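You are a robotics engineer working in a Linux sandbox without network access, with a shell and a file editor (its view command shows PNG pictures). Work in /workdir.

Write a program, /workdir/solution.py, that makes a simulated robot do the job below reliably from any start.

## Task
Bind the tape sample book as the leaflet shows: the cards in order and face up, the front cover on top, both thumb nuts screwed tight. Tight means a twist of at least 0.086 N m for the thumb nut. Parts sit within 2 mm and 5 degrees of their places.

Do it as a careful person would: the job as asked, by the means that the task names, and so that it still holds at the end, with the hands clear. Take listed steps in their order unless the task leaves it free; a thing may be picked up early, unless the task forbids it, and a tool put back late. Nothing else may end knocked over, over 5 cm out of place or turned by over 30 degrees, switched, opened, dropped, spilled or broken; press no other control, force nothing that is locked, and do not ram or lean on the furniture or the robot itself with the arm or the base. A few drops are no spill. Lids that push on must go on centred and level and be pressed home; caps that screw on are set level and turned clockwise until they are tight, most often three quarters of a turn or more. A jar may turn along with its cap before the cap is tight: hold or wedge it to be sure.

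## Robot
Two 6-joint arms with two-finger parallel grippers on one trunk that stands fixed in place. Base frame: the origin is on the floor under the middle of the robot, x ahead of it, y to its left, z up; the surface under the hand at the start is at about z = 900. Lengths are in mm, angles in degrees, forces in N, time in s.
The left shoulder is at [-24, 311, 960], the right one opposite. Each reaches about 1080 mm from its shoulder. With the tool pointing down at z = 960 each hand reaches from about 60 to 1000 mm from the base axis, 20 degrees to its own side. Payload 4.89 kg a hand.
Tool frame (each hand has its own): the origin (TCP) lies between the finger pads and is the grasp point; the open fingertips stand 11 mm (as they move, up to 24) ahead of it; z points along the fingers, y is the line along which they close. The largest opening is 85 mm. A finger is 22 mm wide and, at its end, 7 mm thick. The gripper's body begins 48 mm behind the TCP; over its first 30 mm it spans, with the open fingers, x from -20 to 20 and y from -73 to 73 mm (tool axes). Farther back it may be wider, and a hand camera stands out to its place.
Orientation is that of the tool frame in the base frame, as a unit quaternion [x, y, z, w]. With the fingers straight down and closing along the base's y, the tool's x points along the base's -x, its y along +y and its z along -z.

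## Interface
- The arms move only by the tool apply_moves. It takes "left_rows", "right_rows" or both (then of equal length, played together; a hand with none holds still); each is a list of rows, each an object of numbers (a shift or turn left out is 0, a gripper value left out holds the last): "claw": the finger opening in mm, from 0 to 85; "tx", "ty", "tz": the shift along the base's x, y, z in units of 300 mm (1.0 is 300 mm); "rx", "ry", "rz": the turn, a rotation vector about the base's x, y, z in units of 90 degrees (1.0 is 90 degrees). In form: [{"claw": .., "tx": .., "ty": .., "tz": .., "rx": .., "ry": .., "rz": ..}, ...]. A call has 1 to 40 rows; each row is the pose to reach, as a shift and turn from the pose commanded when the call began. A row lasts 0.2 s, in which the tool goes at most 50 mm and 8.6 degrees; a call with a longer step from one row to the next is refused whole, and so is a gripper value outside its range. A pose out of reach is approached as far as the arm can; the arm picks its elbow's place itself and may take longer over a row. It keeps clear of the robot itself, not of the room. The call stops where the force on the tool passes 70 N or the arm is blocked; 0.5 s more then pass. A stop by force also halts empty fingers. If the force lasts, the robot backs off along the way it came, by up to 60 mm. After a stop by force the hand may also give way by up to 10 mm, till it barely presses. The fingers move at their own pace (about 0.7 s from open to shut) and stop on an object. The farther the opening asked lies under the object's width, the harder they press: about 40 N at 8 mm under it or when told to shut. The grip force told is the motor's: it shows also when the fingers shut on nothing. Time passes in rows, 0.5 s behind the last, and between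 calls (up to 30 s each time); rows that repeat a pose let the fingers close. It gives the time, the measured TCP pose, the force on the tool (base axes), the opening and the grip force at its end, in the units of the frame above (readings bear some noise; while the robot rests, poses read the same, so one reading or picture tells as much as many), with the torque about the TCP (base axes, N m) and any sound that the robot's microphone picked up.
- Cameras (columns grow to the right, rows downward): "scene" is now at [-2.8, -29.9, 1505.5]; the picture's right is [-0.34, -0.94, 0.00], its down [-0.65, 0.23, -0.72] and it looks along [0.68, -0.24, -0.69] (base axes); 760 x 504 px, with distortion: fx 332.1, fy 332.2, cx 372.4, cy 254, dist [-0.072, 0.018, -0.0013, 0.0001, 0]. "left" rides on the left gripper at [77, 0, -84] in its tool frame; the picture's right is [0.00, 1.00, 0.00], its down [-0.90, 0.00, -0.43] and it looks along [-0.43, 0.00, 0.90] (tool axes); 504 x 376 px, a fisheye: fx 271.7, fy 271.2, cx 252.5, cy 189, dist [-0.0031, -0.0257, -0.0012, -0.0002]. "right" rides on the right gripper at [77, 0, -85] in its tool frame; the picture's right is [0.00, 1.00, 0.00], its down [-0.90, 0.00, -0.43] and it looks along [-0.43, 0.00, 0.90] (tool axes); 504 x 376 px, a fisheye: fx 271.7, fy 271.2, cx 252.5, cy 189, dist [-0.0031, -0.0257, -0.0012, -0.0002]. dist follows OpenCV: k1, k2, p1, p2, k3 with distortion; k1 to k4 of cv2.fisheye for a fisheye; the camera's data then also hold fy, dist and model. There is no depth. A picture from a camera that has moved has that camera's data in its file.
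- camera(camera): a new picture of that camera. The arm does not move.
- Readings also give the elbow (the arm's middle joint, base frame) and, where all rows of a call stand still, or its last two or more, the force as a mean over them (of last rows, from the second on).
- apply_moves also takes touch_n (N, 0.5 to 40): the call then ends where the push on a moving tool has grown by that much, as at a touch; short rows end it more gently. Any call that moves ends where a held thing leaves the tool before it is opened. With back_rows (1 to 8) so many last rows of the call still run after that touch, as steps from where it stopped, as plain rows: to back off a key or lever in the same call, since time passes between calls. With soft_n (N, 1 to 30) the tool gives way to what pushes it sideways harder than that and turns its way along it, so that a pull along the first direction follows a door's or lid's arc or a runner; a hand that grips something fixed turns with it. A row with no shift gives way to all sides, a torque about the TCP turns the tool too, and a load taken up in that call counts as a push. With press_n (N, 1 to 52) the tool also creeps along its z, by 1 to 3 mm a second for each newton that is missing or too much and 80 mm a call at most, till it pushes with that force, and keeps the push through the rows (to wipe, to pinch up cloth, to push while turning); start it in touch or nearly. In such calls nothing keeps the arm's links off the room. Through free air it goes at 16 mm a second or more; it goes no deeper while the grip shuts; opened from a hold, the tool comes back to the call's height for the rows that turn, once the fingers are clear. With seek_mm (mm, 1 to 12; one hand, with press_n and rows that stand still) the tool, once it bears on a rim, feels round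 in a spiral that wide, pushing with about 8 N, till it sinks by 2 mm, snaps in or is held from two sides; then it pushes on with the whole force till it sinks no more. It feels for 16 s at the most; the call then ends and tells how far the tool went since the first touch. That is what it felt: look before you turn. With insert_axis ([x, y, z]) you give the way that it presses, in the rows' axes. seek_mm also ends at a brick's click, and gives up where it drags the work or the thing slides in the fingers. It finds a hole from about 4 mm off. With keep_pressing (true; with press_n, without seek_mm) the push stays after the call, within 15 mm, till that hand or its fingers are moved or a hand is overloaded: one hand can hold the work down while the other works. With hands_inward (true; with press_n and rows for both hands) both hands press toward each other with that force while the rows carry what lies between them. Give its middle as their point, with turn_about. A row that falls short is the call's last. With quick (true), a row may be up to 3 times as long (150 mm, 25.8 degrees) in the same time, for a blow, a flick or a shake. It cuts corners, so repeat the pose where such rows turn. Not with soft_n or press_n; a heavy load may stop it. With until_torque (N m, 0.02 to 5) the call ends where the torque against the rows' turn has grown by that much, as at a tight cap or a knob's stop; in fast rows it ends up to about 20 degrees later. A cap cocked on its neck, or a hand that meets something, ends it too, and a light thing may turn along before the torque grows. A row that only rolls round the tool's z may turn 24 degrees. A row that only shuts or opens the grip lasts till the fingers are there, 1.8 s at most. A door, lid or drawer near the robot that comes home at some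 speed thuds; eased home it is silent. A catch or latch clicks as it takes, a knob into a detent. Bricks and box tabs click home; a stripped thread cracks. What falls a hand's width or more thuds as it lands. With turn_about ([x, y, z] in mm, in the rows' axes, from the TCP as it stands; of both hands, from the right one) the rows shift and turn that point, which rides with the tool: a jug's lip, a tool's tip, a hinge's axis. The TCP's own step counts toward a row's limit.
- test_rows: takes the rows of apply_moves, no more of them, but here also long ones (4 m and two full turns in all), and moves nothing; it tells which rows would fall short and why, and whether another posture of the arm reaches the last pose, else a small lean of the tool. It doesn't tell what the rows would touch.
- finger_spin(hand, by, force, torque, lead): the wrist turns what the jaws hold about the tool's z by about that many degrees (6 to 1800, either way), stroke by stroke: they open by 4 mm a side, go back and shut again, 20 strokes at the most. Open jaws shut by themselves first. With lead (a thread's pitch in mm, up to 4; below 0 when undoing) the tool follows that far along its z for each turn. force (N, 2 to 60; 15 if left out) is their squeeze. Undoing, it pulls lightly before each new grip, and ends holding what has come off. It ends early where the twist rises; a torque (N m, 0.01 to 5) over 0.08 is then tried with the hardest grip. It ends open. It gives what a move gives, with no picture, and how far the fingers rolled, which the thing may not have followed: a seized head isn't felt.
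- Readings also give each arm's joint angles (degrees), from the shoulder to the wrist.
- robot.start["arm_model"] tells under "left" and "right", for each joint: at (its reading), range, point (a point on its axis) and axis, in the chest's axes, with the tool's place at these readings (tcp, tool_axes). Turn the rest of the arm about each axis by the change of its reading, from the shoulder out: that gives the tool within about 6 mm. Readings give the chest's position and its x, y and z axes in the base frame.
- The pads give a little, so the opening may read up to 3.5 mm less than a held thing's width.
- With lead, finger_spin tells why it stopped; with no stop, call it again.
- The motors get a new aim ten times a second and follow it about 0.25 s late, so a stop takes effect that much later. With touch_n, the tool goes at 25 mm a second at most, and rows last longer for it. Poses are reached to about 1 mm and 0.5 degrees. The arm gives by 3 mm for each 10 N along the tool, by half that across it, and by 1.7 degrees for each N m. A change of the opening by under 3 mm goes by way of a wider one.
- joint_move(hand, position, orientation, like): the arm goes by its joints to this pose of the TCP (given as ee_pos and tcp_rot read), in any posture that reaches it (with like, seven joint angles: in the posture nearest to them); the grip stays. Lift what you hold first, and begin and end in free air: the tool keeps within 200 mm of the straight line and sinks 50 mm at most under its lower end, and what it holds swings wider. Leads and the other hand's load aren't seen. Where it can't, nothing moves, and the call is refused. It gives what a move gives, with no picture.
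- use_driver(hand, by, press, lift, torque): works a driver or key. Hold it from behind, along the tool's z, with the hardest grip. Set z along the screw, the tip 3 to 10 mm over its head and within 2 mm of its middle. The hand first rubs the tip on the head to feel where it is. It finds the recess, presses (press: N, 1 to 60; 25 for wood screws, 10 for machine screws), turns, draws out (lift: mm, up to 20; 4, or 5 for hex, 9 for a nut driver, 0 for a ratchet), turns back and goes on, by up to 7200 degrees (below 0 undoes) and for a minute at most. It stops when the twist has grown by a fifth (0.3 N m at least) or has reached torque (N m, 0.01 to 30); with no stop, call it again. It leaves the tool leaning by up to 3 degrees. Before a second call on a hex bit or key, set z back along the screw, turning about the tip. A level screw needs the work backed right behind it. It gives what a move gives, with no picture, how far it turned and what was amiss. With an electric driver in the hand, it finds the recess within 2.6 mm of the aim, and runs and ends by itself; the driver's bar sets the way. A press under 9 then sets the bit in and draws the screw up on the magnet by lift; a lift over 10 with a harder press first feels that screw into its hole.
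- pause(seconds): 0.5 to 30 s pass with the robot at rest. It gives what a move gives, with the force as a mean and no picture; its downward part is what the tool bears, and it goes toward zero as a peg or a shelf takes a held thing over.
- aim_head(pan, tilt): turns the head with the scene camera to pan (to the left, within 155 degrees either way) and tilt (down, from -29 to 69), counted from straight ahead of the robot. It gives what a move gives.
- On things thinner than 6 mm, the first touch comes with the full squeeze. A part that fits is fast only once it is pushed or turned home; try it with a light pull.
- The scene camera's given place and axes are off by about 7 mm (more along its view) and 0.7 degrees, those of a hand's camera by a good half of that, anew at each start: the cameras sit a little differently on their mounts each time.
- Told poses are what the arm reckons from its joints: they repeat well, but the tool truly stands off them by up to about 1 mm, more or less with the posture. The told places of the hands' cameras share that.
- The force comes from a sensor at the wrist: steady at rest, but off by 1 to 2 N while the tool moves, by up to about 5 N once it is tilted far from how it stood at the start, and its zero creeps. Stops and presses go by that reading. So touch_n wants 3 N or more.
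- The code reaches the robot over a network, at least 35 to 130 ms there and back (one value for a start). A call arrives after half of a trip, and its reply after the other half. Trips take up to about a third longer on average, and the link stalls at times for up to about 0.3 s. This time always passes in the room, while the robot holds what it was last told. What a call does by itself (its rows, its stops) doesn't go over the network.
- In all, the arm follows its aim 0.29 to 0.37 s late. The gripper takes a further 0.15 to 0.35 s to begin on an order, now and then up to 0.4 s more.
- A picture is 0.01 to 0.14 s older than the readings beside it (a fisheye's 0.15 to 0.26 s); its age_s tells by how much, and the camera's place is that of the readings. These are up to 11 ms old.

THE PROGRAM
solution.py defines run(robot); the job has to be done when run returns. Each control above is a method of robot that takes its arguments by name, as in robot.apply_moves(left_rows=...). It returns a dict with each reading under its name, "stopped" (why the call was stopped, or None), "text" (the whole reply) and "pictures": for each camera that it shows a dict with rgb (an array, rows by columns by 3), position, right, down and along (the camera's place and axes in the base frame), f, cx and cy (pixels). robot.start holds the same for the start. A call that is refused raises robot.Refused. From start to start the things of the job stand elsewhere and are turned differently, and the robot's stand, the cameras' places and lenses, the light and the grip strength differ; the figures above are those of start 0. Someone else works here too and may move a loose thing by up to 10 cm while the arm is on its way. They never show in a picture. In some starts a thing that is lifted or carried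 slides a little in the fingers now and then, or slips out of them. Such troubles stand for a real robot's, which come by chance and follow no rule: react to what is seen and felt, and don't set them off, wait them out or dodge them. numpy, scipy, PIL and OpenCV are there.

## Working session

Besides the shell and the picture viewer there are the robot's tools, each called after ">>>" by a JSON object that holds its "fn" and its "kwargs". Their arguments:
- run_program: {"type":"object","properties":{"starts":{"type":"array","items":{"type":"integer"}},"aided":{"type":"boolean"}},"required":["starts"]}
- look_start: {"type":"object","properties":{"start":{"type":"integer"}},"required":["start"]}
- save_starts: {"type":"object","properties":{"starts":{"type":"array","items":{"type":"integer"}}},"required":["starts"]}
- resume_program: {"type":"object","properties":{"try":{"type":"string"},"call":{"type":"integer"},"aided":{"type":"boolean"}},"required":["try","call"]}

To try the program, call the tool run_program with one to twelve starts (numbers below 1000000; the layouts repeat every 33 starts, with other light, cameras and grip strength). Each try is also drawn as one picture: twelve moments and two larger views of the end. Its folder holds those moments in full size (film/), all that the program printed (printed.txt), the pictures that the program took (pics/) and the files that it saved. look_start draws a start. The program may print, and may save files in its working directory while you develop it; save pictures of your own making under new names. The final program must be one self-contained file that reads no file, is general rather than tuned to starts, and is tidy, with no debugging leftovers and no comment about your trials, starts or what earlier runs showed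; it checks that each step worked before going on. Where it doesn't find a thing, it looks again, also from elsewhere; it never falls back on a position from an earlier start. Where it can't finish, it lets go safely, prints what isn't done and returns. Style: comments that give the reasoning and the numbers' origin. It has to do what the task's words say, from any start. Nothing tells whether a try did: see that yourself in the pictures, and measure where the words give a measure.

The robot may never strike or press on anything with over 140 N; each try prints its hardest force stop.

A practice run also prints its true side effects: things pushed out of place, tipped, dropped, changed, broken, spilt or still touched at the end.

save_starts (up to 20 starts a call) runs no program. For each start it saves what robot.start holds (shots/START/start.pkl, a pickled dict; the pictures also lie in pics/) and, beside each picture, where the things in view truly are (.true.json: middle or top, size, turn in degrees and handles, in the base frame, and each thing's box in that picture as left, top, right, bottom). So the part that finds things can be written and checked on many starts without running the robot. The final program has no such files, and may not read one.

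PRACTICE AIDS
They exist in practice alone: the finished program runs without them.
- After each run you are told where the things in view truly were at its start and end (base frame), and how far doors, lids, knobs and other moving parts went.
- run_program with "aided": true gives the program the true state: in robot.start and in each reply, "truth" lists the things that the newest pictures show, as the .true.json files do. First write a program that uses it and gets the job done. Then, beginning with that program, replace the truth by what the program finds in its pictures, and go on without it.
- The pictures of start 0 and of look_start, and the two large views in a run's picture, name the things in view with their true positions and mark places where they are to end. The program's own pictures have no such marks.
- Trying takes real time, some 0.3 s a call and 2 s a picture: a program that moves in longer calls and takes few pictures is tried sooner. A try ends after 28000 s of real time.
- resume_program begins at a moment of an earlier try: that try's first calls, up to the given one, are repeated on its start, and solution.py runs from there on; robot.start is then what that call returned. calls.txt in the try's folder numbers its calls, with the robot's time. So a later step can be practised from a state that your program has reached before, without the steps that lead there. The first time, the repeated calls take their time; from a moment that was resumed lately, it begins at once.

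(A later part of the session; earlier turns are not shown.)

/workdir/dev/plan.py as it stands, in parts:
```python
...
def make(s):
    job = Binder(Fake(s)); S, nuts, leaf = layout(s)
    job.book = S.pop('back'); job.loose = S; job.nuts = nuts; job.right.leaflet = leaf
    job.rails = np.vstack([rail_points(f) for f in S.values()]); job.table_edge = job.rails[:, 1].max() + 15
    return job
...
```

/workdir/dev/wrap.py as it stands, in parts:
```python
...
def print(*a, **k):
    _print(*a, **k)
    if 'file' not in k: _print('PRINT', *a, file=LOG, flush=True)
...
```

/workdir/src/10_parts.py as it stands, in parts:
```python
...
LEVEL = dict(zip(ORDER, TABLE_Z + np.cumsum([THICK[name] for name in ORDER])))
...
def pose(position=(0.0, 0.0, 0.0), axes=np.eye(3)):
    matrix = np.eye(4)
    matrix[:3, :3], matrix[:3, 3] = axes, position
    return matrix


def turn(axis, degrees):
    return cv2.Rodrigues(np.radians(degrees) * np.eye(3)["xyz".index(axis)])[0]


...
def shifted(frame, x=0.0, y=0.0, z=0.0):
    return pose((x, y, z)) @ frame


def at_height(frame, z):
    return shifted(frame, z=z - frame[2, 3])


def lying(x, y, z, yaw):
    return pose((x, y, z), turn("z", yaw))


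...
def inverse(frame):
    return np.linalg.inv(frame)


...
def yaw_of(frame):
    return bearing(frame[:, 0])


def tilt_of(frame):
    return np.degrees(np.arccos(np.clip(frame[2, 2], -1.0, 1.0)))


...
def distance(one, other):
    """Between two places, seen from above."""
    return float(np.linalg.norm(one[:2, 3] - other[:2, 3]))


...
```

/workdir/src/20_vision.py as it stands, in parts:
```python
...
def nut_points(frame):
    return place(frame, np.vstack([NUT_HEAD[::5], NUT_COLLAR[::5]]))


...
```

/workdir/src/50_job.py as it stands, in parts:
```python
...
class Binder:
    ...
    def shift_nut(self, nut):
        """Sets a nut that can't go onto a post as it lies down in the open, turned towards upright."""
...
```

```bash
cd /workdir; sed -n 1,330p src/50_job.py
```

```text
# --------------------------------------------------------------------------
# The job
# --------------------------------------------------------------------------
# The part of the table that the right arm can work on (x from, x to, y from, y to).
WORK_AREA = (220.0, 1020.0, -640.0, -20.0)
SURVEY_LINES = (-300.0, -190.0, -400.0)        # the y of a survey, and of those that follow if it fails
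LEFT_PARK = pose((350.0, 330.0, 1180.0), DOWN)
# A step takes one to three rounds; each mishap adds a few. Beyond these it is given up.
ROUNDS, TROUBLES = 30, 10
# Where a part is tried (mm) while it stands on a post's tip. The tips lead in from 1.5 mm off.
SEARCH = [np.zeros(2)] + [1.7 * turn("z", angle)[:2, 0] for angle in (0, 180, 60, 240, 120, 300)]
# Tight is 0.086 N m. About twice that leaves room for the sensor's 0.02 N m of noise, and is far
# under the 2 N m or so at which a brass M5 thread strips.
TWIST = 0.18
# A nut has 4.8 mm or six turns to go. Five are made with the book lying free: only when the
# nut meets the cover would the book turn along.
FREE_TURNS = 1800.0


class Binder:
    def __init__(self, robot):
        self.robot, self.optics = robot, Optics()
        self.right, self.left = Hand(robot, "right"), Hand(robot, "left")
        self.top, self.book = "back", None      # the book's uppermost sheet, and its pose
        self.loose, self.homes = {}, {}         # where each unbound sheet was last seen, and first
        self.nuts = []                          # where the loose nuts were last seen
        self.rails, self.table_edge = NO_POINTS, WORK_AREA[3]
        self.turned = [0.0, 0.0]                # how far the nut on each post has been turned
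        self.held_width, self.returns = 0.0, []     # of the thing in the hand; tool poses to put it down at
        self.trail = []                         # the poses by which the left hand has come
        self.begin_step()

    def begin_step(self):
        self.troubles = 0
        self.bumps, self.drags, self.presses = [], [], 0    # what has been tried in this step
        self.grip, self.held = None, None       # the last grip on its sheet, and the sheet's pose in it
        self.touched = False                    # whether the sheet may have moved since it was seen

    def obstacles(self, without=None):
        sheets = {**self.loose, self.top: self.book}
        clouds = [sheet_points(name, frame) for name, frame in sheets.items() if name != without]
        if without != self.top:
            clouds += [place(at_height(self.book, z), POSTS) for z in np.arange(POST_TOP, TABLE_Z, -8.0)]
            clouds += [nut_points(self.book @ pose(post)) for post, turned in zip(POSTS, self.turned) if turned]
        return np.vstack([self.rails, *clouds, *self.bumps, *map(nut_points, self.nuts)])

    # ---- looking ---------------------------------------------------------
    def look(self):
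        """The exposure varies from picture to picture, so one that is largely blown out is taken again."""
        views = []
        while len(views) < 3 and all(view.blown > 0.3 for view in views):
            picture = self.robot.camera(camera="right")["pictures"]["right"]
            views.append(View(picture, self.right.tool, self.right.opening, self.optics))
        return min(views, key=lambda view: view.blown)

    def look_from(self, tools):
        """A view with open fingers from the first of these tool poses that the arm reaches, or None."""
        tool = next((tool for tool in tools if self.right.can_be(tool, 85.0)), None)
        if tool is None:
            return None
        self.right.travel(tool, claw=85)
        return self.look()

    def survey(self, y, stops=((370, 0), (520, 0), (680, 0), (840, -15)), z=1130.0):
        """Pictures from these stops (x, lean) along the table; each covers about as much as it is high."""
        views = (self.look_from(pose((x, y + left, z), turn("y", lean) @ DOWN) for left in (0, 50, 100)) for x, lean in stops)
        return [view for view in views if view is not None]

    def heights(self, name):
        """Where a sheet's top face may be: in the book, or on a rest, the table or the posts."""
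        if name == self.top:
            return [LEVEL[name]]
        return [z + THICK[name] for z in (RAIL_TOP, TABLE_Z, POST_TOP - 8.0)]

    def search(self, name, near):
        """Looks for a sheet round the place near, then all over the table."""
        x, y = near[:2, 3]
        for survey in [(y, ((x - 50, 0), (x + 40, 0)), 1060.0), *zip(SURVEY_LINES)]:
            frame = find_sheet(self.survey(*survey), name, WORK_AREA, self.heights(name), LEANS)
            if frame is not None:
                return frame
        raise Trouble(f"the {name} sheet is nowhere to be seen face up")

    def settled(self, view, name, frame):
        """A sheet that seems level and at a height where it can lie is taken to lie just so.
        From close by, heights are good to 1.2 mm and tilts to 1.7 degrees."""
        z = min(self.heights(name)[:2] + [LEVEL[name]], key=lambda z: abs(z - frame[2, 3]))
        if name != self.top and (tilt_of(frame) > 2.0 or abs(z - frame[2, 3]) > 1.8):
            return frame
        return levelled(Fit([view], name, levelled(frame, z), slack=(2.0, 1.0), reach=3.0).frame, z)

    def close_look(self, name, frame, grip):
        """A sheet's pose from close above frame, or None if it isn't there. The look is from over the
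        grip if there is one, so that the camera errs just as it does for the sheet in the hand."""
        level = levelled(frame, max(sheet_points(name, frame)[:, 2].max() + 35.0, POST_TOP + 12.0))
        view = self.look_from(level @ choice.tool for choice in ([grip] if grip else []) + grips(name))
        if view is None:
            return None
        fit = Fit([view], name, frame, slack=(5.0, 4.0), reach=7.0)
        frame = fit.frame if fit.good and fit.share > 0.7 else find_sheet([view], name, around(frame, 50.0), self.heights(name))
        return None if frame is None else self.settled(view, name, frame)

    def sight(self, name, frame, grip=None):
        """Where a sheet is now; it was last seen at frame, but may have been moved since."""
        seen = self.close_look(name, frame, grip)
        if seen is None:
            frame = self.search(name, frame)
            seen = self.close_look(name, frame, grip)
        if seen is None and name == self.top:
            return levelled(frame, LEVEL[name])
        return frame if seen is None else seen

    def sight_book(self, grip=None):
        self.book = self.sight(self.top, self.book, grip)

    def nut_guesses(self, views):
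        """Likely places of loose nuts: on the front cover aside of the posts, and on the bare table."""
        guesses = []
        if self.top == "front":
            for guess in rough_nuts(views, around(self.book, 100.0), LEVEL["front"]):
                from_posts = np.linalg.norm(place(self.book, POSTS) - guess[:3, 3], axis=1).min()
                if beside(self.book, guess[None, :3, 3])[0] < -4.0 and from_posts > 10.0:
                    guesses.append(guess)
        taken = np.vstack([self.rails, *(sheet_points(n, f) for n, f in {**self.loose, self.top: self.book}.items())])
        for guess in rough_nuts(views, (*WORK_AREA[:2], self.right.leaflet[0] + 20.0, self.table_edge + 35.0), TABLE_Z):
            if np.linalg.norm(taken[:, :2] - guess[:2, 3], axis=1).min() > 5.0:
                guesses.append(guess)
        return guesses

    def look_at_nut(self, guess, ahead):
        """A view with the TCP this far ahead of a nut. The camera is 77 mm behind the TCP, so
        65 gives a view from straight above and -10 a slanting one."""
        x, y, z = guess[:3, 3]
        return self.look_from(shifted(tips_at(x, y, max(TRAVEL_Z, z + 35.0), 85.0, yaw), *turn("z", yaw)[:2, 0] * ahead)
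                              for yaw in (0, 45, -45, 90, -90, 135, -135))

    def sight_nut(self, guess):
        """The pose of the loose nut near guess, however it lies, or None."""
        views = [self.look_at_nut(guess, ahead) for ahead in (65.0, -10.0)]
        if None in views:
            return None
        fit = next((fit for fit in (NutFit(view, guess, reach=5.0) for view in views) if fit.good), None)
        return fit.frame if fit is not None and is_upright(views[1], fit.frame) else fallen_nut(views, guess)

    # ---- getting ready -----------------------------------------------------
    def prepare(self):
        """Finds everything, and the camera's error. The left hand starts over the work and makes way."""
        self.left.move(at_height(LEFT_PARK, self.left.aim[2, 3]), claw=0)
        self.right.move(at_height(self.right.aim, max(self.right.aim[2, 3], 1200.0)))
        self.right.move(pose((420, SURVEY_LINES[0], 1200), DOWN))
        views, sheets = [], {}
        for y in SURVEY_LINES:
            views += self.survey(y)
            self.optics.wood = wood_hue(views[:4])
            self.right.leaflet = self.right.leaflet or find_leaflet(views, WORK_AREA)
            for name in (name for name in ORDER if name not in sheets):
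                # The back cover lies on the table, the other sheets on the rests.
                z = self.heights(name)[0]
                frame = find_sheet(views[-4:], name, WORK_AREA, [z])
                if frame is not None and tilt_of(frame) < 6.0:
                    sheets[name] = levelled(frame, z)
            if len(sheets) == len(ORDER) and self.right.leaflet:
                break
        else:
            raise Trouble("not seen: " + (", ".join(name for name in ORDER if name not in sheets) or "the leaflet"))
        for yaw in (0, -90, 90):
            self.right.travel(pose((*sheets["back"][:2, 3], 1020), turn("z", yaw) @ DOWN))
            views.append(self.look())
        if calibrate(self.optics, views, sheets) > 0.6:
            raise Trouble("the pictures don't agree with each other")
        for name, frame in sheets.items():
            sheets[name] = levelled(Fit(views, name, frame, slack=(0.5, 0.3), reach=9.0).frame, frame[2, 3])
        self.book, self.loose, self.homes = sheets.pop("back"), sheets, dict(sheets)
        self.rails = np.vstack([rail_points(frame) for frame in sheets.values()])
        # The rests stand on the table, so it reaches at least that far to the left.
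        self.table_edge = self.rails[:, 1].max() + 15.0
        self.nuts = self.nut_guesses(views)[:2]
        return True

    # ---- handling ----------------------------------------------------------
    def holding(self):
        """The pads give, so the opening reads up to 3.5 mm less than the width."""
        return -3.5 < self.right.opening - self.held_width < 2.5

    def close_on(self, tool, opening, width, what):
        """Goes down round a thing and grips it, 8 mm under its width for the full squeeze.
        Where that fails, the fingertips' places are noted, so that the next grip differs."""
        hand, self.held_width = self.right, width
        hand.travel(shifted(tool, z=16.0), claw=opening)
        short = hand.lower(tool, step=2.5)
        tips = place(hand.tool, [(0, side * (opening / 2 + 4), finger_reach(opening)) for side in (-1, 1)])
        if short < 2.0:
            hand.set_claw(width - 8.0)
        if short >= 2.0 or not self.holding():
            self.bumps.append(tips + (0, 0, 2.0))
            raise Trouble(f"the fingers didn't get hold of {what}")

    def put_down(self):
        """Sets what the hand holds down at a place meant for that; failing that, right where it is."""
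        hand = self.right
        for tool in self.returns:
            try:
                hand.travel(shifted(tool, z=15.0), step=30.0, height=POST_TOP + 8.0)
                break
            except (Trouble, self.robot.Refused):
                if hand.opening < self.held_width - 5.0:
                    return
        hand.lower(shifted(hand.aim, z=TABLE_Z - 1.0 - hand.tip_z()), step=2.0, force=3.0)

    def let_go(self):
        """Leaves both hands empty and above the work, from wherever a step broke off."""
        hand = self.right
        hand.rest()
        while self.trail:
            self.left.play(self.left.way(self.left.aim, self.trail.pop(), step=30.0))
        if self.returns and hand.opening > self.held_width - 5.0:
            self.put_down()
        if self.held is not None:
            name = ORDER[ORDER.index(self.top) + 1]
            self.loose[name] = levelled(hand.tool @ self.held, self.heights(name)[0])
        self.returns, self.held, hand.load = [], None, NO_POINTS
        if hand.tip_z() < TRAVEL_Z - 1.0:
            hand.set_claw(hand.opening + 14.0)
            hand.rest()
            hand.rise(TRAVEL_Z - hand.tip_z())

    def slide_book(self, suits):
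        """Slides the book over the table to where the arms can work on it."""
        hand = self.right
        self.sight_book()
        plan = plan_slide(hand, self.book, self.obstacles(without=self.top), self.table_edge, suits)
        if plan is None:
            raise Trouble("the book lies out of the arms' reach")
        start, end, book = plan
        hand.travel(shifted(start, z=40.0), claw=76.0)
        if hand.lower(start, step=2.5) > 2.0:
            raise Trouble("a finger met something beside the book")
        hand.set_claw(2 * HALF_WIDTH - 4.0)
        hand.move(end, step=10.0, swing=4.0)
        hand.set_claw(76.0)
        self.book = book
        self.sight_book()

    # ---- sheets ------------------------------------------------------------
    def drag(self, name, suits=lambda end: True):
        """Draws a sheet with the fingertips to where it can be gripped; 5 N hold it without
        shifting what it lies on. Returns whether there was a way that hadn't been tried."""
        hand, frame = self.right, self.loose[name]
        plan = plan_drag(hand, name, frame, self.obstacles(without=name), self.table_edge,
                         lambda end: suits(end) and all(distance(end, tried) > 25.0 for tried in self.drags))
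        if plan is None:
            return False
        tool, end = plan
        self.drags.append(end)
        self.bumps, self.touched = [], True
        hand.travel(shifted(tool, z=15.0), claw=0.0)
        hand.lower(shifted(tool, z=max(-12.0, TABLE_Z - tip_height(tool, 0.0))), step=1.5, force=3.0)
        # 3 mm a row leave the push time to follow a sheet that slides off what it leant on.
        hand.rub(np.linspace(0, 1, int(distance(end, frame) / 3.0))[:, None] * (end - frame)[:2, 3], force=5.0)
        hand.rise(TRAVEL_Z - hand.tip_z())
        self.loose[name] = end
        return True

    def make_room(self, name):
        """Draws a sheet that can't be gripped into the open, or else its nearest neighbour away."""
        if self.drag(name):
            return
        frame = self.loose[name]
        for other in sorted(self.loose, key=lambda other: distance(self.loose[other], frame))[1:3]:
            if self.drag(other, lambda end: distance(end, frame) > distance(self.loose[other], frame) + 45.0):
                self.loose[other] = self.sight(other, self.loose[other])
                return
        self.drags = []
        raise Trouble(f"the {name} sheet lies out of the arm's reach")

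    def choose_grip(self, name):
        """The grip for taking a sheet to the book. Where there is none, moves either and returns None."""
        hand = self.right
        usable = usable_grips(hand, grips(name), self.loose[name], self.obstacles(without=name))
        plainest = next(usable, None)
        if plainest is None or len(self.bumps) >= 2:
            return self.make_room(name)
        # Rather than lean much more than it must, the hand turns the book out of its wrist's dead angle.
        margin = np.inf if self.covers_book(name) else 12.0
        fair = itertools.chain([plainest], itertools.takewhile(lambda grip: grip.cost < plainest.cost + margin, usable))
        grip = next((grip for grip in fair if serves(hand, grip, name, self.book)), None)
        if grip is None and self.covers_book(name):
            self.make_room(name)
        elif grip is None:
            self.slide_book(lambda book: serves(hand, plainest, name, book, spare=3.0))
        return grip

    def covers_book(self, name):
        return beside(self.book, sheet_points(name, self.loose[name])).min() < 4.0

    def look_at_held(self, name):
        """Measures where the held sheet is in the tool's axes, since it may have slid. Returns the view."""
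        view = self.look()
        fits = (Fit([view], name, view.tool @ self.held, slack=(3.0, 3.0), reach=reach) for reach in (7.0, 14.0))
        fit = next((fit for fit in fits if fit.good), None)
        if fit is None or not self.holding():
            raise Trouble(f"the {name} sheet isn't in the hand as it should be")
        self.held = inverse(view.tool) @ fit.frame
        self.right.load = sheet_points(name, self.held)
        return view

    def carry(self, goal):
        self.right.travel(goal @ inverse(self.held), step=30.0, height=POST_TOP + 5.0)

    def uncover_book(self, name):
        """The book may have shifted under the sheet that is now in the hand. From right above, the
        sheet would still hide it; so it is held 80 mm aside for a look."""
        asides = (at_height(self.book @ pose((0, y, 0)), CARRY_Z) for y in (-80.0, 80.0))
        self.carry(max(asides, key=lambda aside: (self.right.can_be(aside @ inverse(self.held), self.held_width), aside[1, 3])))
        view = self.look_at_held(name).without(place(self.right.tool, self.right.load))
        fit = Fit([view], self.top, self.book, slack=(1.0, 0.5), reach=8.0)
        if not fit.good:
            raise Trouble("the book isn't where it was")
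        self.book = levelled(fit.frame, LEVEL[self.top])

    def thread(self, name):
        """Brings the holes of the held sheet over the posts and lowers it onto them."""
        hand = self.right
        self.carry(at_height(self.book, CARRY_Z))
        self.look_at_held(name)
        for offset in SEARCH[:1] + SEARCH:
            goal = shifted(at_height(self.book, POST_TOP + THICK[name] + 4.0), *offset)
            for _ in range(4):
```

```bash
cd /workdir; sed -n 331,610p src/50_job.py
```

```text
                hand.move(goal @ inverse(self.held), step=10.0)
                self.look_at_held(name)
                if hole_gap(hand.tool @ self.held, goal) < 0.8:
                    break
            # 10 mm down, the holes are 6 mm on the posts. A sheet that stands on one post tips instead.
            short = hand.lower(shifted(hand.aim, z=-10.0), step=1.0, force=3.0)
            self.look_at_held(name)
            frame = hand.tool @ self.held
            if short < 2.0 and tilt_of(frame) < 3.0 and frame[2, 3] - THICK[name] < POST_TOP - 3.0:
                return
            hand.rise(POST_TOP + 8.0 - sheet_points(name, frame)[:, 2].min())
        raise Trouble(f"the {name} sheet doesn't go onto the posts")

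    def fetch(self, name):
        """Takes a sheet from where it lies to the book, unless something has to be done first."""
        hand, grip = self.right, self.choose_grip(name)
        if grip is None:
            return
        self.grip, covered = grip, self.covers_book(name)
        if not covered:
            self.sight_book(grip)
            self.loose[name] = self.sight(name, self.loose[name], grip)
        frame = self.loose[name]
        if not (serves(hand, grip, name, self.book, spare=0.0) and hand.can_be(frame @ grip.tool, grip.opening, spare=0.0)
                and fingers_fit(frame @ grip.tool, grip.opening - 2.0, self.obstacles(without=name))):
            return
        self.touched = True
        self.close_on(frame @ grip.tool, grip.opening, grip.width, f"the {name} sheet")
        self.bumps, self.presses = [], 0
        self.returns, self.held = [self.homes[name] @ grip.tool], inverse(hand.tool) @ frame
        hand.load = sheet_points(name, self.held)
        if tilt_of(frame) > 3.0:
            # Its lower side is raised first, which also frees a sheet that has jammed on the posts.
            hand.move(levelled(frame, sheet_points(name, frame)[:, 2].max()) @ inverse(self.held), step=5.0, swing=4.0)
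        if covered:
            self.uncover_book(name)
        self.thread(name)
        # The fingertips stop just over the stack, clear of its tabs; the sheet slides down the rest.
        hand.lower(shifted(hand.aim, z=LEVEL[self.top] + 1.2 - hand.tip_z()), step=2.5, force=5.0)
        self.returns, self.held, hand.load = [], None, NO_POINTS
        self.loose[name] = at_height(self.book, LEVEL[name])
        hand.set_claw(grip.opening)

    def press_home(self, name, frame):
        """Pushes down a sheet that hangs on the posts, midway between them, and stirs it off whatever it has caught on."""
        hand = self.right
        x, y, _ = place(frame, POSTS.mean(axis=0))
        tools = (tips_at(x, y, LEVEL[name] - 1.0, 0.0, yaw_of(frame) + flip) for flip in (180, 0, 90, -90))
        tool = next((tool for tool in tools if hand.can_be(tool, 0.0)), None)
        if tool is None:
            raise Trouble("the book lies out of the arm's reach")
        self.touched, self.presses = True, self.presses + 1
        hand.travel(shifted(tool, z=TRAVEL_Z - LEVEL[name]), claw=0.0)
        if hand.lower(tool, step=1.5, force=4.0) > 2.5:
            hand.rub([1.5 * turn("z", angle)[:2, 0] for angle in range(0, 720, 45)] + [(0.0, 0.0)], force=4.0)
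        hand.rise(TRAVEL_Z - hand.tip_z())
        self.loose[name] = at_height(self.book, LEVEL[name])

    def bind(self, name):
        """Returns True once a picture shows this sheet lying flat on the book."""
        if not self.touched:
            self.fetch(name)
        if not self.touched:
            return False
        frame = self.loose[name] = self.sight(name, self.loose[name], self.grip)
        self.touched = False
        # To lie on the stack beside the posts, a sheet has to be 11 mm off.
        above = frame[2, 3] - LEVEL[name]
        if hole_gap(frame, self.book) > 8.0 or above < -2.5:
            return False
        if (above < 1.8 and tilt_of(frame) < 2.0) or (self.presses and above < 2.8 and tilt_of(frame) < 3.5):
            self.top, self.book = name, levelled(self.loose.pop(name), LEVEL[name])
            return True
        if self.presses < 2:
            self.press_home(name, frame)
        return False

    # ---- nuts --------------------------------------------------------------
    def nut_on(self, post):
        """The nut on this post as a close look shows it, or None."""
        guess = at_height(self.book @ pose(POSTS[post]), LEVEL["front"] + 1.5)
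        for ahead in (65.0, 40.0):
            view = self.look_at_nut(guess, ahead)
            fit = None if view is None else NutFit(view, guess, reach=3.0)
            if fit is not None and fit.good and distance(fit.frame, guess) < 3.5:
                return fit.frame
        return None

    def find_nut(self):
        """The pose of a loose nut. It is no longer counted among the obstacles."""
        for y in SURVEY_LINES:
            guesses = self.nut_guesses(self.survey(y))
            for guess in guesses[:4]:
                nut = self.sight_nut(guess)
                if nut is not None:
                    others = [other for other in guesses if distance(other, guess) > 1.5 * NUT_RADIUS]
                    self.nuts = [] if any(self.turned) else others[:1]
                    return nut
        raise Trouble("no loose nut is to be seen within reach")

    def shift_nut(self, nut):
        """Sets a nut that can't go onto a post as it lies down in the open, turned towards upright."""
        obstacles = self.obstacles()
        spots = grid(np.arange(*WORK_AREA[:2], 15.0), np.arange(self.right.leaflet[0] + 110.0, self.table_edge - 50.0, 15.0))
        spots = spots.reshape(-1, 3)
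        # The nearest spots that have 35 mm of room all round, or as much as there is.
        room = np.array([np.linalg.norm(obstacles[:, :2] - spot[:2], axis=1).min() for spot in spots])
        order = np.argsort(np.linalg.norm(spots[:, :2] - nut[:2, 3], axis=1) + 10.0 * np.maximum(35.0 - room, 0.0))
        plan = plan_nut_shift(self.right, nut, obstacles, spots[order[:30:5]])
        if plan is None:
            self.bumps = []
            raise Trouble("the nut lies out of the fingers' reach")
        tool, down, width = plan
        self.close_on(tool, width + 15.0, width, "the nut")
        self.returns, self.right.load = [down], nut_points(inverse(tool) @ nut)
        self.let_go()

    def check_held_nut(self, held):
        """A nut that has slid can't be aimed: one view doesn't tell a slide downward from one sideways."""
        fit = NutFit(self.look(), self.right.tool @ held, reach=7.0)
        slid = (inverse(self.right.tool) @ fit.frame)[0, 3] - held[0, 3] if fit.good else 0.0
        if abs(slid) > 2.0 or not self.holding():
            raise Trouble("the nut has slid in the fingers")

    def seat_nut(self, post, yaw):
        """Takes a loose nut and sets it on a post. Returns whether it did; it is then still held."""
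        hand, nut = self.right, self.find_nut()
        # The less the hand has to turn with the nut, the shorter the carry.
        tools = (tips_at(*nut[:2, 3], nut[2, 3] + NUT_TIPS, 2 * NUT_RADIUS, yaw - a) for a in sorted(range(-90, 271, 15), key=abs))
        obstacles = self.obstacles()
        tool = next((tool for tool in tools if hand.can_follow([tool, shifted(tool, z=60.0)], NUT_OPENING)
                     and fingers_fit(tool, NUT_OPENING, obstacles)), None)
        if tool is None or tilt_of(nut) > 1.0:
            self.shift_nut(nut)
            return False
        self.close_on(tool, NUT_OPENING, 2 * NUT_RADIUS, "the nut")
        held = inverse(tool) @ nut
        # The middle of the cover is the nearest place to put it down for a new grip.
        self.returns = [tips_at(*self.book[:2, 3], LEVEL["front"] + NUT_TIPS, 2 * NUT_RADIUS, yaw), tool]
        x, y, _ = place(self.book, POSTS[post])
        over = tips_at(x, y, POST_TOP + NUT_TIPS + 3.0, 2 * NUT_RADIUS, yaw)
        hand.travel(shifted(over, z=8.0), step=30.0, height=tip_height(over, 2 * NUT_RADIUS) + 8.0)
        self.check_held_nut(held)
        for offset in SEARCH:
            hand.move(shifted(over, *offset), step=10.0)
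            # On its thread the nut stands 3.6 mm lower than on the post's tip: 3.4 mm short of the goal, not 7.
            short = hand.lower(shifted(over, *offset, -10.0), step=1.0)
            self.check_held_nut(held)
            if 1.5 < short < 5.2:
                self.returns = []
                return True
            hand.move(shifted(over, *offset))
        raise Trouble("the nut doesn't go onto the post")

    def straddle(self, nut, yaw):
        """Brings the open fingers down round a nut on its post. Returns the tool's pose."""
        hand = self.right
        tool = tips_at(*nut[:2, 3], nut[2, 3] + NUT_TIPS - 1.0, 2 * NUT_RADIUS, yaw)
        hand.travel(shifted(tool, z=18.0), claw=NUT_OPENING)
        if hand.lower(tool, step=2.5) > 2.0:
            raise Trouble("a finger met something beside the nut")
        return tool

    def start_nut(self, post):
        """Returns True once a picture shows a nut on this post that has had its free turns."""
        hand = self.right
        self.sight_book()
        nut = self.nut_on(post)
        if nut is not None and self.turned[post] >= FREE_TURNS:
            return True
        yaw, _ = next(strokes(hand, self.book, post, FREE_STROKE), (None, None))
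        if yaw is None:
            self.slide_book(lambda book: any(strokes(hand, book, post, FREE_STROKE)))
            return False
        if nut is None:
            self.turned[post] = 0.0
            if not self.seat_nut(post, yaw):
                return False
        else:
            self.straddle(shifted(nut, z=2.0), yaw)
        # Counted beforehand, so that a call that breaks off can't lead to too many turns.
        self.turned[post] += FREE_TURNS / 2
        hand.spin(FREE_TURNS / 2, TWIST)
        return False

    def hold_book(self, tool):
        """Presses the left fingertips on the cover. The arm gives 1 mm for about 1.6 N; with 16 N
        the book's friction on the table alone bears well over TWIST."""
        hand, above = self.left, shifted(tool, z=20.0)
        for stop, step in ((above @ pose((0, 0, -120.0)), 40.0), (above, 25.0), (shifted(tool, z=7.0), 8.0)):
            self.trail.append(hand.aim)
            hand.move(stop, claw=0.0, step=step)
        free = hand.force[2]
        if not 1.5 < hand.lower(shifted(tool, z=-5.0), step=1.0) < 9.0:
            raise Trouble("the left hand doesn't feel the cover where it should be")
        hand.press(10.0)
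        if hand.force[2] - free < 10.0:
            raise Trouble("the left hand doesn't bear on the cover")

    def measure_twist(self):
        """Grips the nut hard and turns it on by single degrees until the wrist reads TWIST.
        Returns the highest reading: so much the nut has borne."""
        hand, self.held_width = self.right, 2 * NUT_RADIUS
        hand.rest()
        zero, tool, twist = hand.moment[2], hand.aim, 0.0
        hand.set_claw(0.0)
        for degrees in range(1, 6):
            hand.play([tool @ lying(0, 0, 0, degrees)] * 3)
            twist = max(twist, hand.moment[2] - zero) if self.holding() else 0.0
            if twist >= TWIST:
                break
        hand.set_claw(NUT_OPENING)
        return twist

    def tighten(self, post):
        """Returns True once the nut on this post has been measured to be tight."""
        hand = self.right
        self.sight_book()
        # After a mishap, another way to stand is tried.
        ways = list(itertools.islice(holds(hand, self.left, self.book, post), 2 * self.troubles + 1))
        if not ways:
            self.slide_book(lambda book: any(holds(hand, self.left, book, post, spare=2.5)))
            return False
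        hold, yaw = ways[2 * self.troubles % len(ways)]
        nut = self.nut_on(post)
        if nut is None:
            raise Trouble("the nut isn't on its post")
        tool = self.straddle(nut, yaw)
        self.hold_book(hold)
        # One short stroke a call keeps the camera out of the left hand's way.
        for _ in range(8):
            stopped = hand.spin(HELD_STROKE, TWIST)
            hand.move(tool, claw=NUT_OPENING)
            if stopped:
                break
        twist = self.measure_twist()
        self.let_go()
        print(f"Nut {post + 1} bears a twist of {twist:.2f} N m.")
        return twist > 0.75 * TWIST

    # ---- the whole ---------------------------------------------------------
    def persist(self, step, *arguments):
        """Repeats a step, from a fresh look each time, until it has seen its own success."""
        self.begin_step()
        upset = False
        for _ in range(ROUNDS):
            try:
                if upset:
                    self.let_go()
                upset = False
                if step(*arguments):
                    return True
            except (Trouble, self.robot.Refused) as trouble:
                print(f"Trouble: {trouble}")
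                upset, self.troubles = True, self.troubles + 1
                if self.troubles == TROUBLES:
                    break
        return False

    def withdraw(self):
        self.let_go()
        self.right.move(at_height(self.right.aim, max(self.right.aim[2, 3], 1080.0)))


def run(robot):
    job = Binder(robot)
    steps = [("find the parts", job.prepare)]
    steps += [(f"put on the {name} sheet", job.bind, name) for name in ORDER[1:]]
    steps += [(f"screw on nut {post + 1}", job.start_nut, post) for post in (0, 1)]
    steps += [(f"tighten nut {post + 1}", job.tighten, post) for post in (0, 1)]
    try:
        while steps and job.persist(*steps[0][1:]):
            steps.pop(0)
        job.withdraw()
    except (Trouble, robot.Refused) as trouble:
        print(f"The hands could not be cleared: {trouble}")
    print("Not done: " + ", ".join(step[0] for step in steps) if steps else "The book is bound and both nuts are tight.")
```

```bash
cd /workdir; cat dev/wrap.py dev/build.sh dev/mkresume.sh dev/plan.py dev/lib.py dev/nutdrop.py dev/looks.py
```

```text
# ======================= dev tracing (not part of the final program) =======================
import sys, pickle, time as _time
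LOG = open('log.txt', 'w')
np.set_printoptions(precision=2, suppress=True, linewidth=200)
def log(*a): print(*a, file=LOG, flush=True)
def _who():
    f, names = sys._getframe(2), []
    while f:
        n = f.f_code.co_name
        if n not in ('play', 'follow', 'run', '_run', 'persist', '<lambda>', '__init__', 'call') and f.f_code.co_filename == _who.__code__.co_filename: names.append(n)
        f = f.f_back
    return '<'.join(names[:4])
def _truth(r):
    T = r.get('truth')
    return (T['things'] if isinstance(T, dict) else T) or []
class Spy:
    def __init__(self, robot):
        self.r, self.start, self.Refused, self.n = robot, robot.start, robot.Refused, 0
        self.seen, self.views, self.last = {}, [], robot.start
    def __getattr__(self, name):
        fn = getattr(self.r, name)
        def call(**kw):
            self.n += 1
            try: r = fn(**kw)
            except self.Refused as e:
                log(self.n, name, _who(), 'REFUSED', e); raise
            side = 'left' if 'left_rows' in kw else 'right'
            if name == 'camera':
                p = r['pictures']['right']
                self.views.append(dict(n=self.n, p=self.last['right_ee_pos'], q=self.last['right_tcp_rot'], w=self.last['right_grip_width'], truth=_truth(r), pic={k: v for k, v in p.items() if k != 'rgb'}, who=_who()))
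                pickle.dump(self.views, open('views.pkl', 'wb'))
                log(self.n, 'camera', _who(), len(self.views) - 1)
            else:
                self.last = r
                extra = [(k, r[k]) for k in r if 'sound' in k or 'heard' in k or k in ('fingers rolled', 'strokes')]
                log(self.n, 't%.0f' % r['time_s'], side[0].upper(), name[:5], _who(), r[side + '_ee_pos'], 'F', r[side + '_ft_force'], 'Mz', r[side + '_moment'][2], 'w', r[side + '_grip_width'],
                    'j', r[side + '_joint angles'][0], r[side + '_joint angles'][-1], 'STOP ' + r['stopped'][:100] if r['stopped'] else '', extra or '')
            for t in (t for t in _truth(r) if 'yaw' in t and 'tilt' in t):
                key = t['name'] if t['name'] not in ('thumb nut', 'card rest') else (t['name'], tuple(np.round(np.array(t['centre']) / 4)))
                v = np.r_[t['centre'], t['yaw'] if t['name'] != 'thumb nut' else 0, t['tilt']]
                if name == 'camera' and (key not in self.seen or np.abs(wrap(v - self.seen[key])).max() > 2.5):
                    log('      TRUE', t['name'], t['centre'], t['yaw'], t['tilt']); self.seen[key] = v
            return r
        return call
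def _trace(cls, text):
    init = cls.__init__
    def traced(self, *a, **k):
        init(self, *a, **k)
        who = sys._getframe(1).f_code.co_name
        if who not in ('find_sheet', 'calibrate', 'prepare'): log('     ', cls.__name__, who, text(self))
    cls.__init__ = traced
_trace(Fit, lambda f: '%s %s yaw %.2f tilt %.2f share %.2f %s' % (f.name, f.frame[:3, 3].round(2), yaw_of(f.frame), tilt_of(f.frame), f.share, f.sides))
_trace(NutFit, lambda f: '%s share %.2f %s' % (f.frame[:3, 3].round(2), f.share, f.good))
_calibrate = calibrate
def calibrate(o, v, s):
    m = _calibrate(o, v, s); log('   CAL', m, o.error, {n: f[2, 3] for n, f in s.items()}); pickle.dump((o.error, o.wood), open('optics.pkl', 'wb')); return m
_persist = Binder.persist
def _p(self, step, *a):
    log('STEP', getattr(step, '__name__', ''), *a); r = _persist(self, step, *a)
    pickle.dump({k: v for k, v in self.__dict__.items() if k in ('top', 'book', 'loose', 'nuts', 'rails', 'homes')} | dict(leaflet=self.right.leaflet), open('state_%d.pkl' % self.robot.n, 'wb'))
    return r
Binder.persist = _p
_print = print
def print(*a, **k):
    _print(*a, **k)
    if 'file' not in k: _print('PRINT', *a, file=LOG, flush=True)
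_run = run
def run(robot):
    try: _run(Spy(robot))
    except Exception:
        import traceback; t = traceback.format_exc(); log(t); _print('CRASH', t[-500:])
#!/bin/bash
# build.sh        -> final program;  build.sh dev [extra files] -> with tracing
cd /workdir
if [ "$1" = dev ]; then shift; cat src/*.py dev/wrap.py "$@" > solution.py; else cat src/*.py > solution.py; fi
python3 -c "import ast;ast.parse(open('solution.py').read())" && wc -l solution.py
#!/bin/bash
# mkresume.sh RUN STATE_CALL [extra]: build a solution.py that goes on from the saved state
cat > /tmp/resume.py <<X

def _prepare(self):
    S = pickle.load(open('/workdir/runs/$1/state_$2.pkl', 'rb'))
    self.right.leaflet = S.pop('leaflet'); self.__dict__.update(S)
    self.optics.error, self.optics.wood = pickle.load(open('/workdir/runs/$1/optics.pkl', 'rb'))
    pickle.dump((self.optics.error, self.optics.wood), open('optics.pkl', 'wb'))
    return True
Binder.prepare = _prepare
_bind = Binder.bind
Binder.bind = lambda self, name: name not in self.loose or _bind(self, name)
X
shift; shift
/workdir/dev/build.sh dev /tmp/resume.py "$@"
exec(open('/workdir/dev/lib.py').read())
import time, sys
def layout(s):
    T = things(s); g = lambda n: [t for t in T if t['name'].startswith(n)]
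    S = {n: tpose(g(n)[0], n) for n in ORDER if g(n)}
    S['back'] = at_height(S['back'], 904)
    near = sorted(g('card rest'), key=lambda t: t['centre'][0])[0]
    far = lying(max(near['centre'][0] + 351, S['back'][0, 3] + 190), near['centre'][1], 0, 180)
    for rest, names in ((lying(*near['centre'][:2], 0, near['yaw']), ('blue', 'red', 'pink', 'yellow')), (far, ('green', 'front', 'orange', 'purple'))):
        known = [n for n in names if n in S]
        if rest is far and known: rest = S[known[0]] @ pose((0, 132 - 88 * names.index(known[0]), 0))
        for i, n in enumerate(names):
            if n not in S: S[n] = at_height(rest @ pose((0, -132 + 88 * i, 0)), RAIL_TOP + THICK[n])
    y = near['centre'][1] - 185 if not g('sample') else g('sample')[0]['centre'][1] + 104
    x = g('sample')[0]['centre'][0] if g('sample') else 600
    return S, [lying(*t['centre'][:2], 900, 0) for t in g('thumb')], (y, x - 216, x + 216)
class Fake:
    class Refused(Exception): pass
    def __init__(self, s):
        self.start = pickle.load(open(f'shots/{s}/start.pkl', 'rb'))
def make(s):
    job = Binder(Fake(s)); S, nuts, leaf = layout(s)
    job.book = S.pop('back'); job.loose = S; job.nuts = nuts; job.right.leaflet = leaf
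    job.rails = np.vstack([rail_points(f) for f in S.values()]); job.table_edge = job.rails[:, 1].max() + 15
    return job
if __name__ == '__main__':
  for s in eval(sys.argv[1]):
    job = make(s); out = []; t0 = time.time()
    def slide(suits):
        plan = plan_slide(job.right, job.book, job.obstacles(without=job.top), job.table_edge, suits)
        if plan is None: raise Trouble('no slide')
        out.append('SLIDE%s %.0f' % ((plan[2] - job.book)[:2, 3].round(), wrap(yaw_of(plan[2]) - yaw_of(job.book)))); job.book = plan[2]
    job.slide_book = slide
    job.right.travel = job.right.lower = job.right.move = lambda *a, **k: 0
    job.right.rub = lambda sh, force: out.append('DRAG%s' % sh[-1].round()); job.sight = lambda n, f, g=None: f
    try:
        for n in ORDER[1:]:
            job.begin_step()
            for i in range(5):
                g = job.choose_grip(n)
                if g: break
            out.append('%s:%.0f' % (n[0], g.cost)); job.loose.pop(n); job.top = n; job.book = at_height(job.book, LEVEL[n])
        job.nuts = []
        for post in (0, 1):
            p = list(holds(job.right, job.left, job.book, post))
            if not p:
                slide(lambda b: any(holds(job.right, job.left, b, post, spare=2.5))); p = list(holds(job.right, job.left, job.book, post))
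            t = p[0][0]
            out.append('H%d az%.0f y%d' % (len(p), np.degrees(np.arctan2(-t[1, 2], -t[0, 2])), p[0][1]))
    except Trouble as e: out.append('FAIL %s' % e)
    print(s, '%.0fs' % (time.time() - t0), *out, flush=True)
import glob, pickle, os
os.chdir('/workdir')
exec(''.join(open(f).read() for f in sorted(glob.glob('/workdir/src/*.py'))))
np.set_printoptions(precision=2, suppress=True, linewidth=200)
def tool_of(d): return d['tool'] if 'tool' in d else pose(d['p'], Rotation.from_quat(d['q']).as_matrix())
def tpose(t, n): return lying(t['centre'][0], t['centre'][1], t['foot_top_z'][0] + THICK[n], t['yaw']) @ pose((0, 3.5 * (n in CARDS), 0))
def dataset(s):
    f = f'/tmp/ds{s}.pkl'
    D = pickle.load(open(f'runs/005_start{s}/D.pkl', 'rb')); T = {}; nuts = []
    for d in D:
        for t in d['truth']:
            T[t['name'].split()[0]] = t
            if t['name'] == 'thumb nut' and t['centre'] not in nuts: nuts.append(t['centre'])
    o = Optics(); V = [View(d['pic'], tool_of(d), d['w'], o) for d in D]
    o.wood = wood_hue(V[:4]); S = {n: tpose(T[n], n) for n in ORDER}
    if os.path.exists(f): o.error = pickle.load(open(f, 'rb'))
    else:
        calibrate(o, V[:7], S); pickle.dump(o.error, open(f, 'wb'))
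    return D, V, S, np.array(nuts)
import json
from PIL import Image
def load(run, n, opening=85, optics=None):
    j = json.load(open(f'{run}/pics/{n:03d}_right.json')); j['rgb'] = np.array(Image.open(f'{run}/pics/{n:03d}_right.png').convert('RGB'))
    s = 0.4289; c = np.sqrt(1 - s * s)
    cam = pose(j['position'], np.array([j['right'], j['down'], j['along']]).T)
    return View(j, cam @ inverse(MOUNT), opening, optics)
def numbers(run): return sorted(int(os.path.basename(f)[:3]) for f in glob.glob(f'{run}/pics/*_right.png'))
_d = pickle.load(open('shots/0/start.pkl', 'rb')); _p = _d['pictures']['right']
MOUNT = inverse(pose(_d['right_ee_pos'], Rotation.from_quat(_d['right_tcp_rot']).as_matrix())) @ pose(_p['position'], np.array([_p['right'], _p['down'], _p['along']]).T)
def things(s):
    T = []
    for c in ['scene', 'right', 'left']:
        for t in json.load(open(f'shots/{s % 33}/pics/000_{c}.true.json'))['things']:
            if not any(t['name'] == u['name'] and t['centre'] == u['centre'] for u in T): T.append(t)
    return T
def run_views(run, calibrated=True, which=None):
    """Views of a traced run, with the truth lists."""
    R = pickle.load(open(f'runs/{run}/views.pkl', 'rb')); o = Optics()
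    e, o.wood = pickle.load(open(f'runs/{run}/optics.pkl', 'rb'))
    if calibrated: o.error = pickle.load(open(f'/tmp/err_{run}.pkl', 'rb')) if os.path.exists(f'/tmp/err_{run}.pkl') else e
    files = sorted(glob.glob(f'runs/{run}/pics/*_right.png'))
    files = files[len(files) - len(R):]
    class L:
        def __len__(s): return len(R)
        def __getitem__(s, i):
            if isinstance(i, slice): return [s[k] for k in range(*i.indices(len(R)))]
            d = R[i]; p = dict(d['pic']); p['rgb'] = np.array(Image.open(files[i]).convert('RGB'))
            v = View(p, tool_of(d), d['w'], o); v.truth, v.who, v.rgb, v.file = d['truth'], d['who'], p['rgb'], files[i]
            return v
    o.wood = wood_hue(L()[:4])
    return L(), o
def state(run, k=0):
    return pickle.load(open(sorted(glob.glob(f'runs/{run}/state_*.pkl'), key=lambda f: int(f.split('_')[-1][:-4]))[k], 'rb'))
def job_from(run, k=0):
    S = state(run, k); s = int(run.split('start')[1])
    class Fake:
        class Refused(Exception): pass
        start = pickle.load(open(f'shots/{s % 33}/start.pkl', 'rb'))
    job = Binder(Fake()); job.right.leaflet = S.pop('leaflet'); job.__dict__.update(S)
    return job
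RUNS = [os.path.basename(r) for r in sorted(glob.glob('runs/020_*') + glob.glob('runs/023_*'))]
def truth_of(V):
    T, nuts = {}, []
    for v in V:
        for t in v.truth:
            T[t['name'].split()[0]] = t
            if t['name'] == 'thumb nut' and t['centre'] not in nuts: nuts.append(t['centre'])
    S = {n: tpose(T[n], n) for n in ORDER if n in T}; S['back'] = at_height(S['back'], 904)
    return S, nuts, T
def nut_sets():
    """(start, truth, [top, oblique, sideways]) for the dropped nuts."""
    for s in (1003, 1033, 1031, 1011, 1013):
        L, o = run_views(f'024_start{s}', calibrated=False); o.error = pickle.load(open(f'/tmp/err_023_start{s}.pkl', 'rb'))
        ts = [eval(l.split(' ', 2)[2]) for l in open(f'runs/024_start{s}/log.txt') if l.startswith('NUT')]
        for k, t in enumerate(ts):
            if (s, k) != (1011, 7): yield s, t, L[8 + 4 * k:11 + 4 * k]

def _tp(t, n): return lying(t['centre'][0], t['centre'][1], t['foot_top_z'][0] + THICK[n], t['yaw']) @ pose((0, 3.5 * (n in CARDS), 0))
def _run(robot):
    job = Binder(robot); self = job; hand = self.right
    rng = np.random.default_rng(int(abs(robot.start['right_ee_pos'][0] * 10)))
    self.left.move(at_height(LEFT_PARK, self.left.aim[2, 3]), claw=0)
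    hand.move(at_height(hand.aim, max(hand.aim[2, 3], 1200.0)))
    hand.move(pose((420, -300, 1200), DOWN))
    views = self.survey(-300.0)
    self.optics.wood = wood_hue(views)
    pickle.dump((self.optics.error, self.optics.wood), open('optics.pkl', 'wb'))
    T, nuts = {}, []
    for d in robot.views:
        for t in d['truth']:
            T[t['name'].split()[0]] = t
            if t['name'] == 'thumb nut' and t['centre'] not in nuts: nuts.append(t['centre'])
    l = T['sample']['centre']; hand.leaflet = (l[1] + 104, l[0] - 216, l[0] + 216)
    S = {n: _tp(T[n], n) for n in ORDER}; S['back'] = at_height(S['back'], 904)
    for yaw in (0, -90, 90):
        hand.travel(pose((*S["back"][:2, 3], 1020), turn("z", yaw) @ DOWN)); self.look()
    obs = np.vstack([sheet_points(n, f) for n, f in S.items()] + [np.array(nuts)])
    g = grid(np.arange(S['red'][0, 3], S['orange'][0, 3], 10.), np.arange(l[1] + 200, S['blue'][1, 3] - 30, 10.), 900).reshape(-1, 3)
    spot = g[np.linalg.norm(g[:, None, :2] - obs[None, :, :2], axis=2).min(1).argmax()]
    c = np.array(min(nuts, key=lambda c: np.linalg.norm(c - spot)))
    def truth():
        return min((t for t in robot.views[-1]['truth'] if t['name'] == 'thumb nut'), key=lambda t: np.linalg.norm(t['centre'] - spot))
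    for k in range(9):
        try:
            tool = tips_at(c[0], c[1], 902.5 if k else 904, 17.2, 0)
            hand.travel(shifted(tool, z=25), claw=40); hand.lower(tool, step=5); hand.set_claw(8)
            lean = (0, 0, 0, 25, 45, 0, 50, 50, 0)[k]
            hand.travel(tips_at(spot[0], spot[1], 955 if lean == 0 else 935, 17.2, rng.uniform(-30, 30) if lean == 0 else 0, lean, 0))
            hand.set_claw(40)
        except Trouble as e: log('trouble', e)
        hand.travel(tips_at(spot[0] + 65, spot[1], 975, 85, 0), claw=85); self.look()
        t = truth(); c = np.array(t['centre']); log('NUT', k, t)
        for dx, dy in ((65, 0), (-10, 0), (50, 80)):
            hand.travel(tips_at(c[0] + dx, c[1] + dy, 955, 85, 0), claw=85); self.look()
    hand.rise(80)

def _tp(t, n): return lying(t['centre'][0], t['centre'][1], t['foot_top_z'][0] + THICK[n], t['yaw']) @ pose((0, 3.5 * (n in CARDS), 0))
def _run(robot):
    job = Binder(robot); self = job
    self.left.move(at_height(LEFT_PARK, self.left.aim[2, 3]), claw=0)
    self.right.move(at_height(self.right.aim, max(self.right.aim[2, 3], 1200.0)))
    self.right.move(pose((420, -300, 1200), DOWN))
    views = self.survey(-300.0)
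    self.optics.wood = wood_hue(views)
    pickle.dump((self.optics.error, self.optics.wood), open('optics.pkl', 'wb'))
    T, nuts = {}, []
    for d in robot.views:
        for t in d['truth']:
            T[t['name'].split()[0]] = t
            if t['name'] == 'thumb nut' and t['centre'] not in nuts: nuts.append(t['centre'])
    l = T['sample']['centre']; self.right.leaflet = (l[1] + 104, l[0] - 216, l[0] + 216)
    S = {n: _tp(T[n], n) for n in ORDER}; S['back'] = at_height(S['back'], 904)
    for yaw in (0, -90, 90):
        self.right.travel(pose((*S["back"][:2, 3], 1020), turn("z", yaw) @ DOWN)); self.look()
    for n in ORDER:
        tool = next((t for t in (shifted(S[n] @ g.tool, z=35.0) for g in grips(n)) if self.right.can_be(t, 85.0)), None)
        if tool is not None:
            self.right.travel(tool, claw=85); self.look()
    for c in nuts[:2]:
        self.sight_nut(lying(c[0], c[1], 900, 0), 5.0)
    self.right.rise(80)
```

```bash
cd /workdir; sed -i "s/('top', 'book', 'loose', 'nuts', 'rails', 'homes')/('top', 'book', 'loose', 'nuts', 'rails', 'homes', 'table_edge', 'turned')/" dev/wrap.py
cat > /tmp/ns.py <<'E'
import sys; sys.argv=['x']
src=open('/workdir/dev/plan.py').read().split("if __name__")[0]
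exec(src)
for s in (0,5,29):
    job=make(s); job.top='front'; job.loose={}; job.book=at_height(job.book,LEVEL['front']); n0=job.nuts[0] if job.nuts else lying(job.book[0,3]-70,job.book[1,3]-50,900,0); job.nuts=[]
    print('layout',s,'book',job.book[:2,3].round(),round(yaw_of(job.book)),'nut',n0[:2,3],'leaflet',np.round(job.right.leaflet))
    res={}
    job.close_on=lambda tool,o,w,what: res.update(tool=tool,w=w)
    job.let_go=lambda: None
    for tilt in (0,50,90,180):
      out=[]
      for az in ((0,) if tilt in (0,180) else range(0,360,60)):
        axes=turn('z',az)@turn('y',tilt); nut=pose(n0[:3,3]+(0,0,6)-axes[:,2]*6,axes); nut=shifted(nut,z=900-nut_points(nut)[:,2].min())
        t0=time.time()
        try:
            job.shift_nut(nut); down=job.returns[0]; end=down@inverse(res['tool'])@nut
            out.append('az%d->tilt%.0f lean%.0f/%.0f w%.0f d%.0f %.1fs'%(az,tilt_of(end),180-tilt_of(res['tool']),180-tilt_of(down),res['w'],distance(end,nut),time.time()-t0))
        except Trouble as e: out.append('az%d FAIL %.1fs'%(az,time.time()-t0))
      print(' ',tilt,*out,sep='\n     ')
E
python3 /tmp/ns.py
```

```text
layout 0 book [ 640. -270.] 180 nut [ 598. -206.] leaflet [-444.  422.  854.]
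 
     0
     az0->tilt0 lean0/0 w17 d8 0.0s
 
     50
     az0->tilt0 lean0/50 w17 d7 0.1s
     az60->tilt0 lean0/50 w17 d11 0.0s
     az120->tilt0 lean0/50 w17 d12 0.0s
     az180->tilt0 lean0/50 w17 d10 0.1s
     az240->tilt0 lean0/50 w17 d6 0.0s
     az300->tilt0 lean0/50 w17 d3 0.0s
 
     90
     az0->tilt90 lean0/0 w17 d12 0.0s
     az60->tilt18 lean15/57 w17 d14 0.0s
     az120->tilt18 lean15/57 w17 d14 0.0s
     az180->tilt18 lean15/57 w17 d12 0.0s
     az240->tilt18 lean15/57 w17 d6 0.0s
     az300->tilt18 lean15/57 w17 d4 0.0s
 
     180
     az0->tilt108 lean15/57 w17 d15 0.1s
layout 5 book [ 629. -400.] 173 nut [ 514. -339.] leaflet [-542.  384.  816.]
 
     0
     az0->tilt0 lean0/0 w17 d7 0.0s
 
     50
     az0->tilt0 lean24/26 w17 d5 0.0s
     az60->tilt0 lean0/50 w17 d7 0.0s
     az120->tilt0 lean0/50 w17 d4 0.0s
     az180->tilt0 lean0/50 w17 d3 0.0s
     az240->tilt0 lean0/50 w17 d8 0.0s
     az300->tilt0 lean0/50 w17 d10 0.0s
 
     90
     az0->tilt90 lean0/0 w17 d11 0.0s
     az60->tilt18 lean15/57 w17 d8 0.0s
     az120->tilt18 lean15/57 w17 d6 0.0s
     az180->tilt18 lean15/57 w17 d2 0.0s
     az240->tilt18 lean15/57 w17 d10 0.0s
     az300->tilt18 lean15/57 w17 d12 0.0s
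 
     180
     az0->tilt108 lean15/57 w17 d4 0.1s
layout 29 book [ 621. -394.] 14 nut [ 647. -314.] leaflet [-590.  374.  806.]
 
     0
     az0->tilt0 lean0/0 w17 d7 0.0s
 
     50
     az0->tilt0 lean24/26 w17 d3 0.0s
     az60->tilt0 lean0/50 w17 d6 0.1s
     az120->tilt0 lean0/50 w17 d6 0.1s
     az180->tilt0 lean0/50 w17 d4 0.0s
     az240->tilt0 lean0/50 w17 d8 0.0s
     az300->tilt0 lean0/50 w17 d7 0.0s
 
     90
     az0->tilt90 lean0/0 w17 d9 0.0s
     az60->tilt18 lean15/57 w17 d8 0.0s
     az120->tilt18 lean15/57 w17 d9 0.0s
     az180->tilt18 lean15/57 w17 d4 0.0s
     az240->tilt18 lean15/57 w17 d7 0.0s
     az300->tilt18 lean15/57 w17 d7 0.0s
 
     180
     az0->tilt108 lean15/57 w17 d12 0.1s
```

>>> {"fn": "look_start", "kwargs": {"start": 29}}

```text
time_s: 0.0
left_ee_pos: [385.7, -44.0, 1193.4]
left_tcp_rot: [0.0, 1.0, 0.0, 0.0]
left_ft_force: [0.0, 0.0, 0.0]
left_moment: [0.0, 0.0, 0.0]
left_grip_width: 85.2
left_finger_force: 0.0
left_joint angles: [41.3, 8.5, 0.0, 73.4, 81.9, 90.0, 41.2]
left_elbow: [101.9, 372.9, 1379.9]
right_ee_pos: [375.5, -416.5, 1189.2]
right_tcp_rot: [0.0, 1.0, 0.0, 0.0]
right_ft_force: [0.0, 0.0, 0.0]
right_moment: [0.0, 0.0, 0.0]
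right_grip_width: 85.2
right_finger_force: 0.0
right_joint angles: [-24.5, -27.3, 0.0, 103.5, 76.2, 90.0, -24.5]
right_elbow: [-115.3, -332.8, 1337.8]
chest position: [-0.3, 0.0, 959.9]
chest axes: [[1.0, 0.0, 0.0], [0.0, 1.0, 0.0], [0.0, 0.0, 1.0]]
head pan, tilt: [-36.6, 44.9]
pictures: runs/025_start29/pics/000_scene.png, runs/025_start29/pics/000_right.png, runs/025_start29/pics/000_left.png
```

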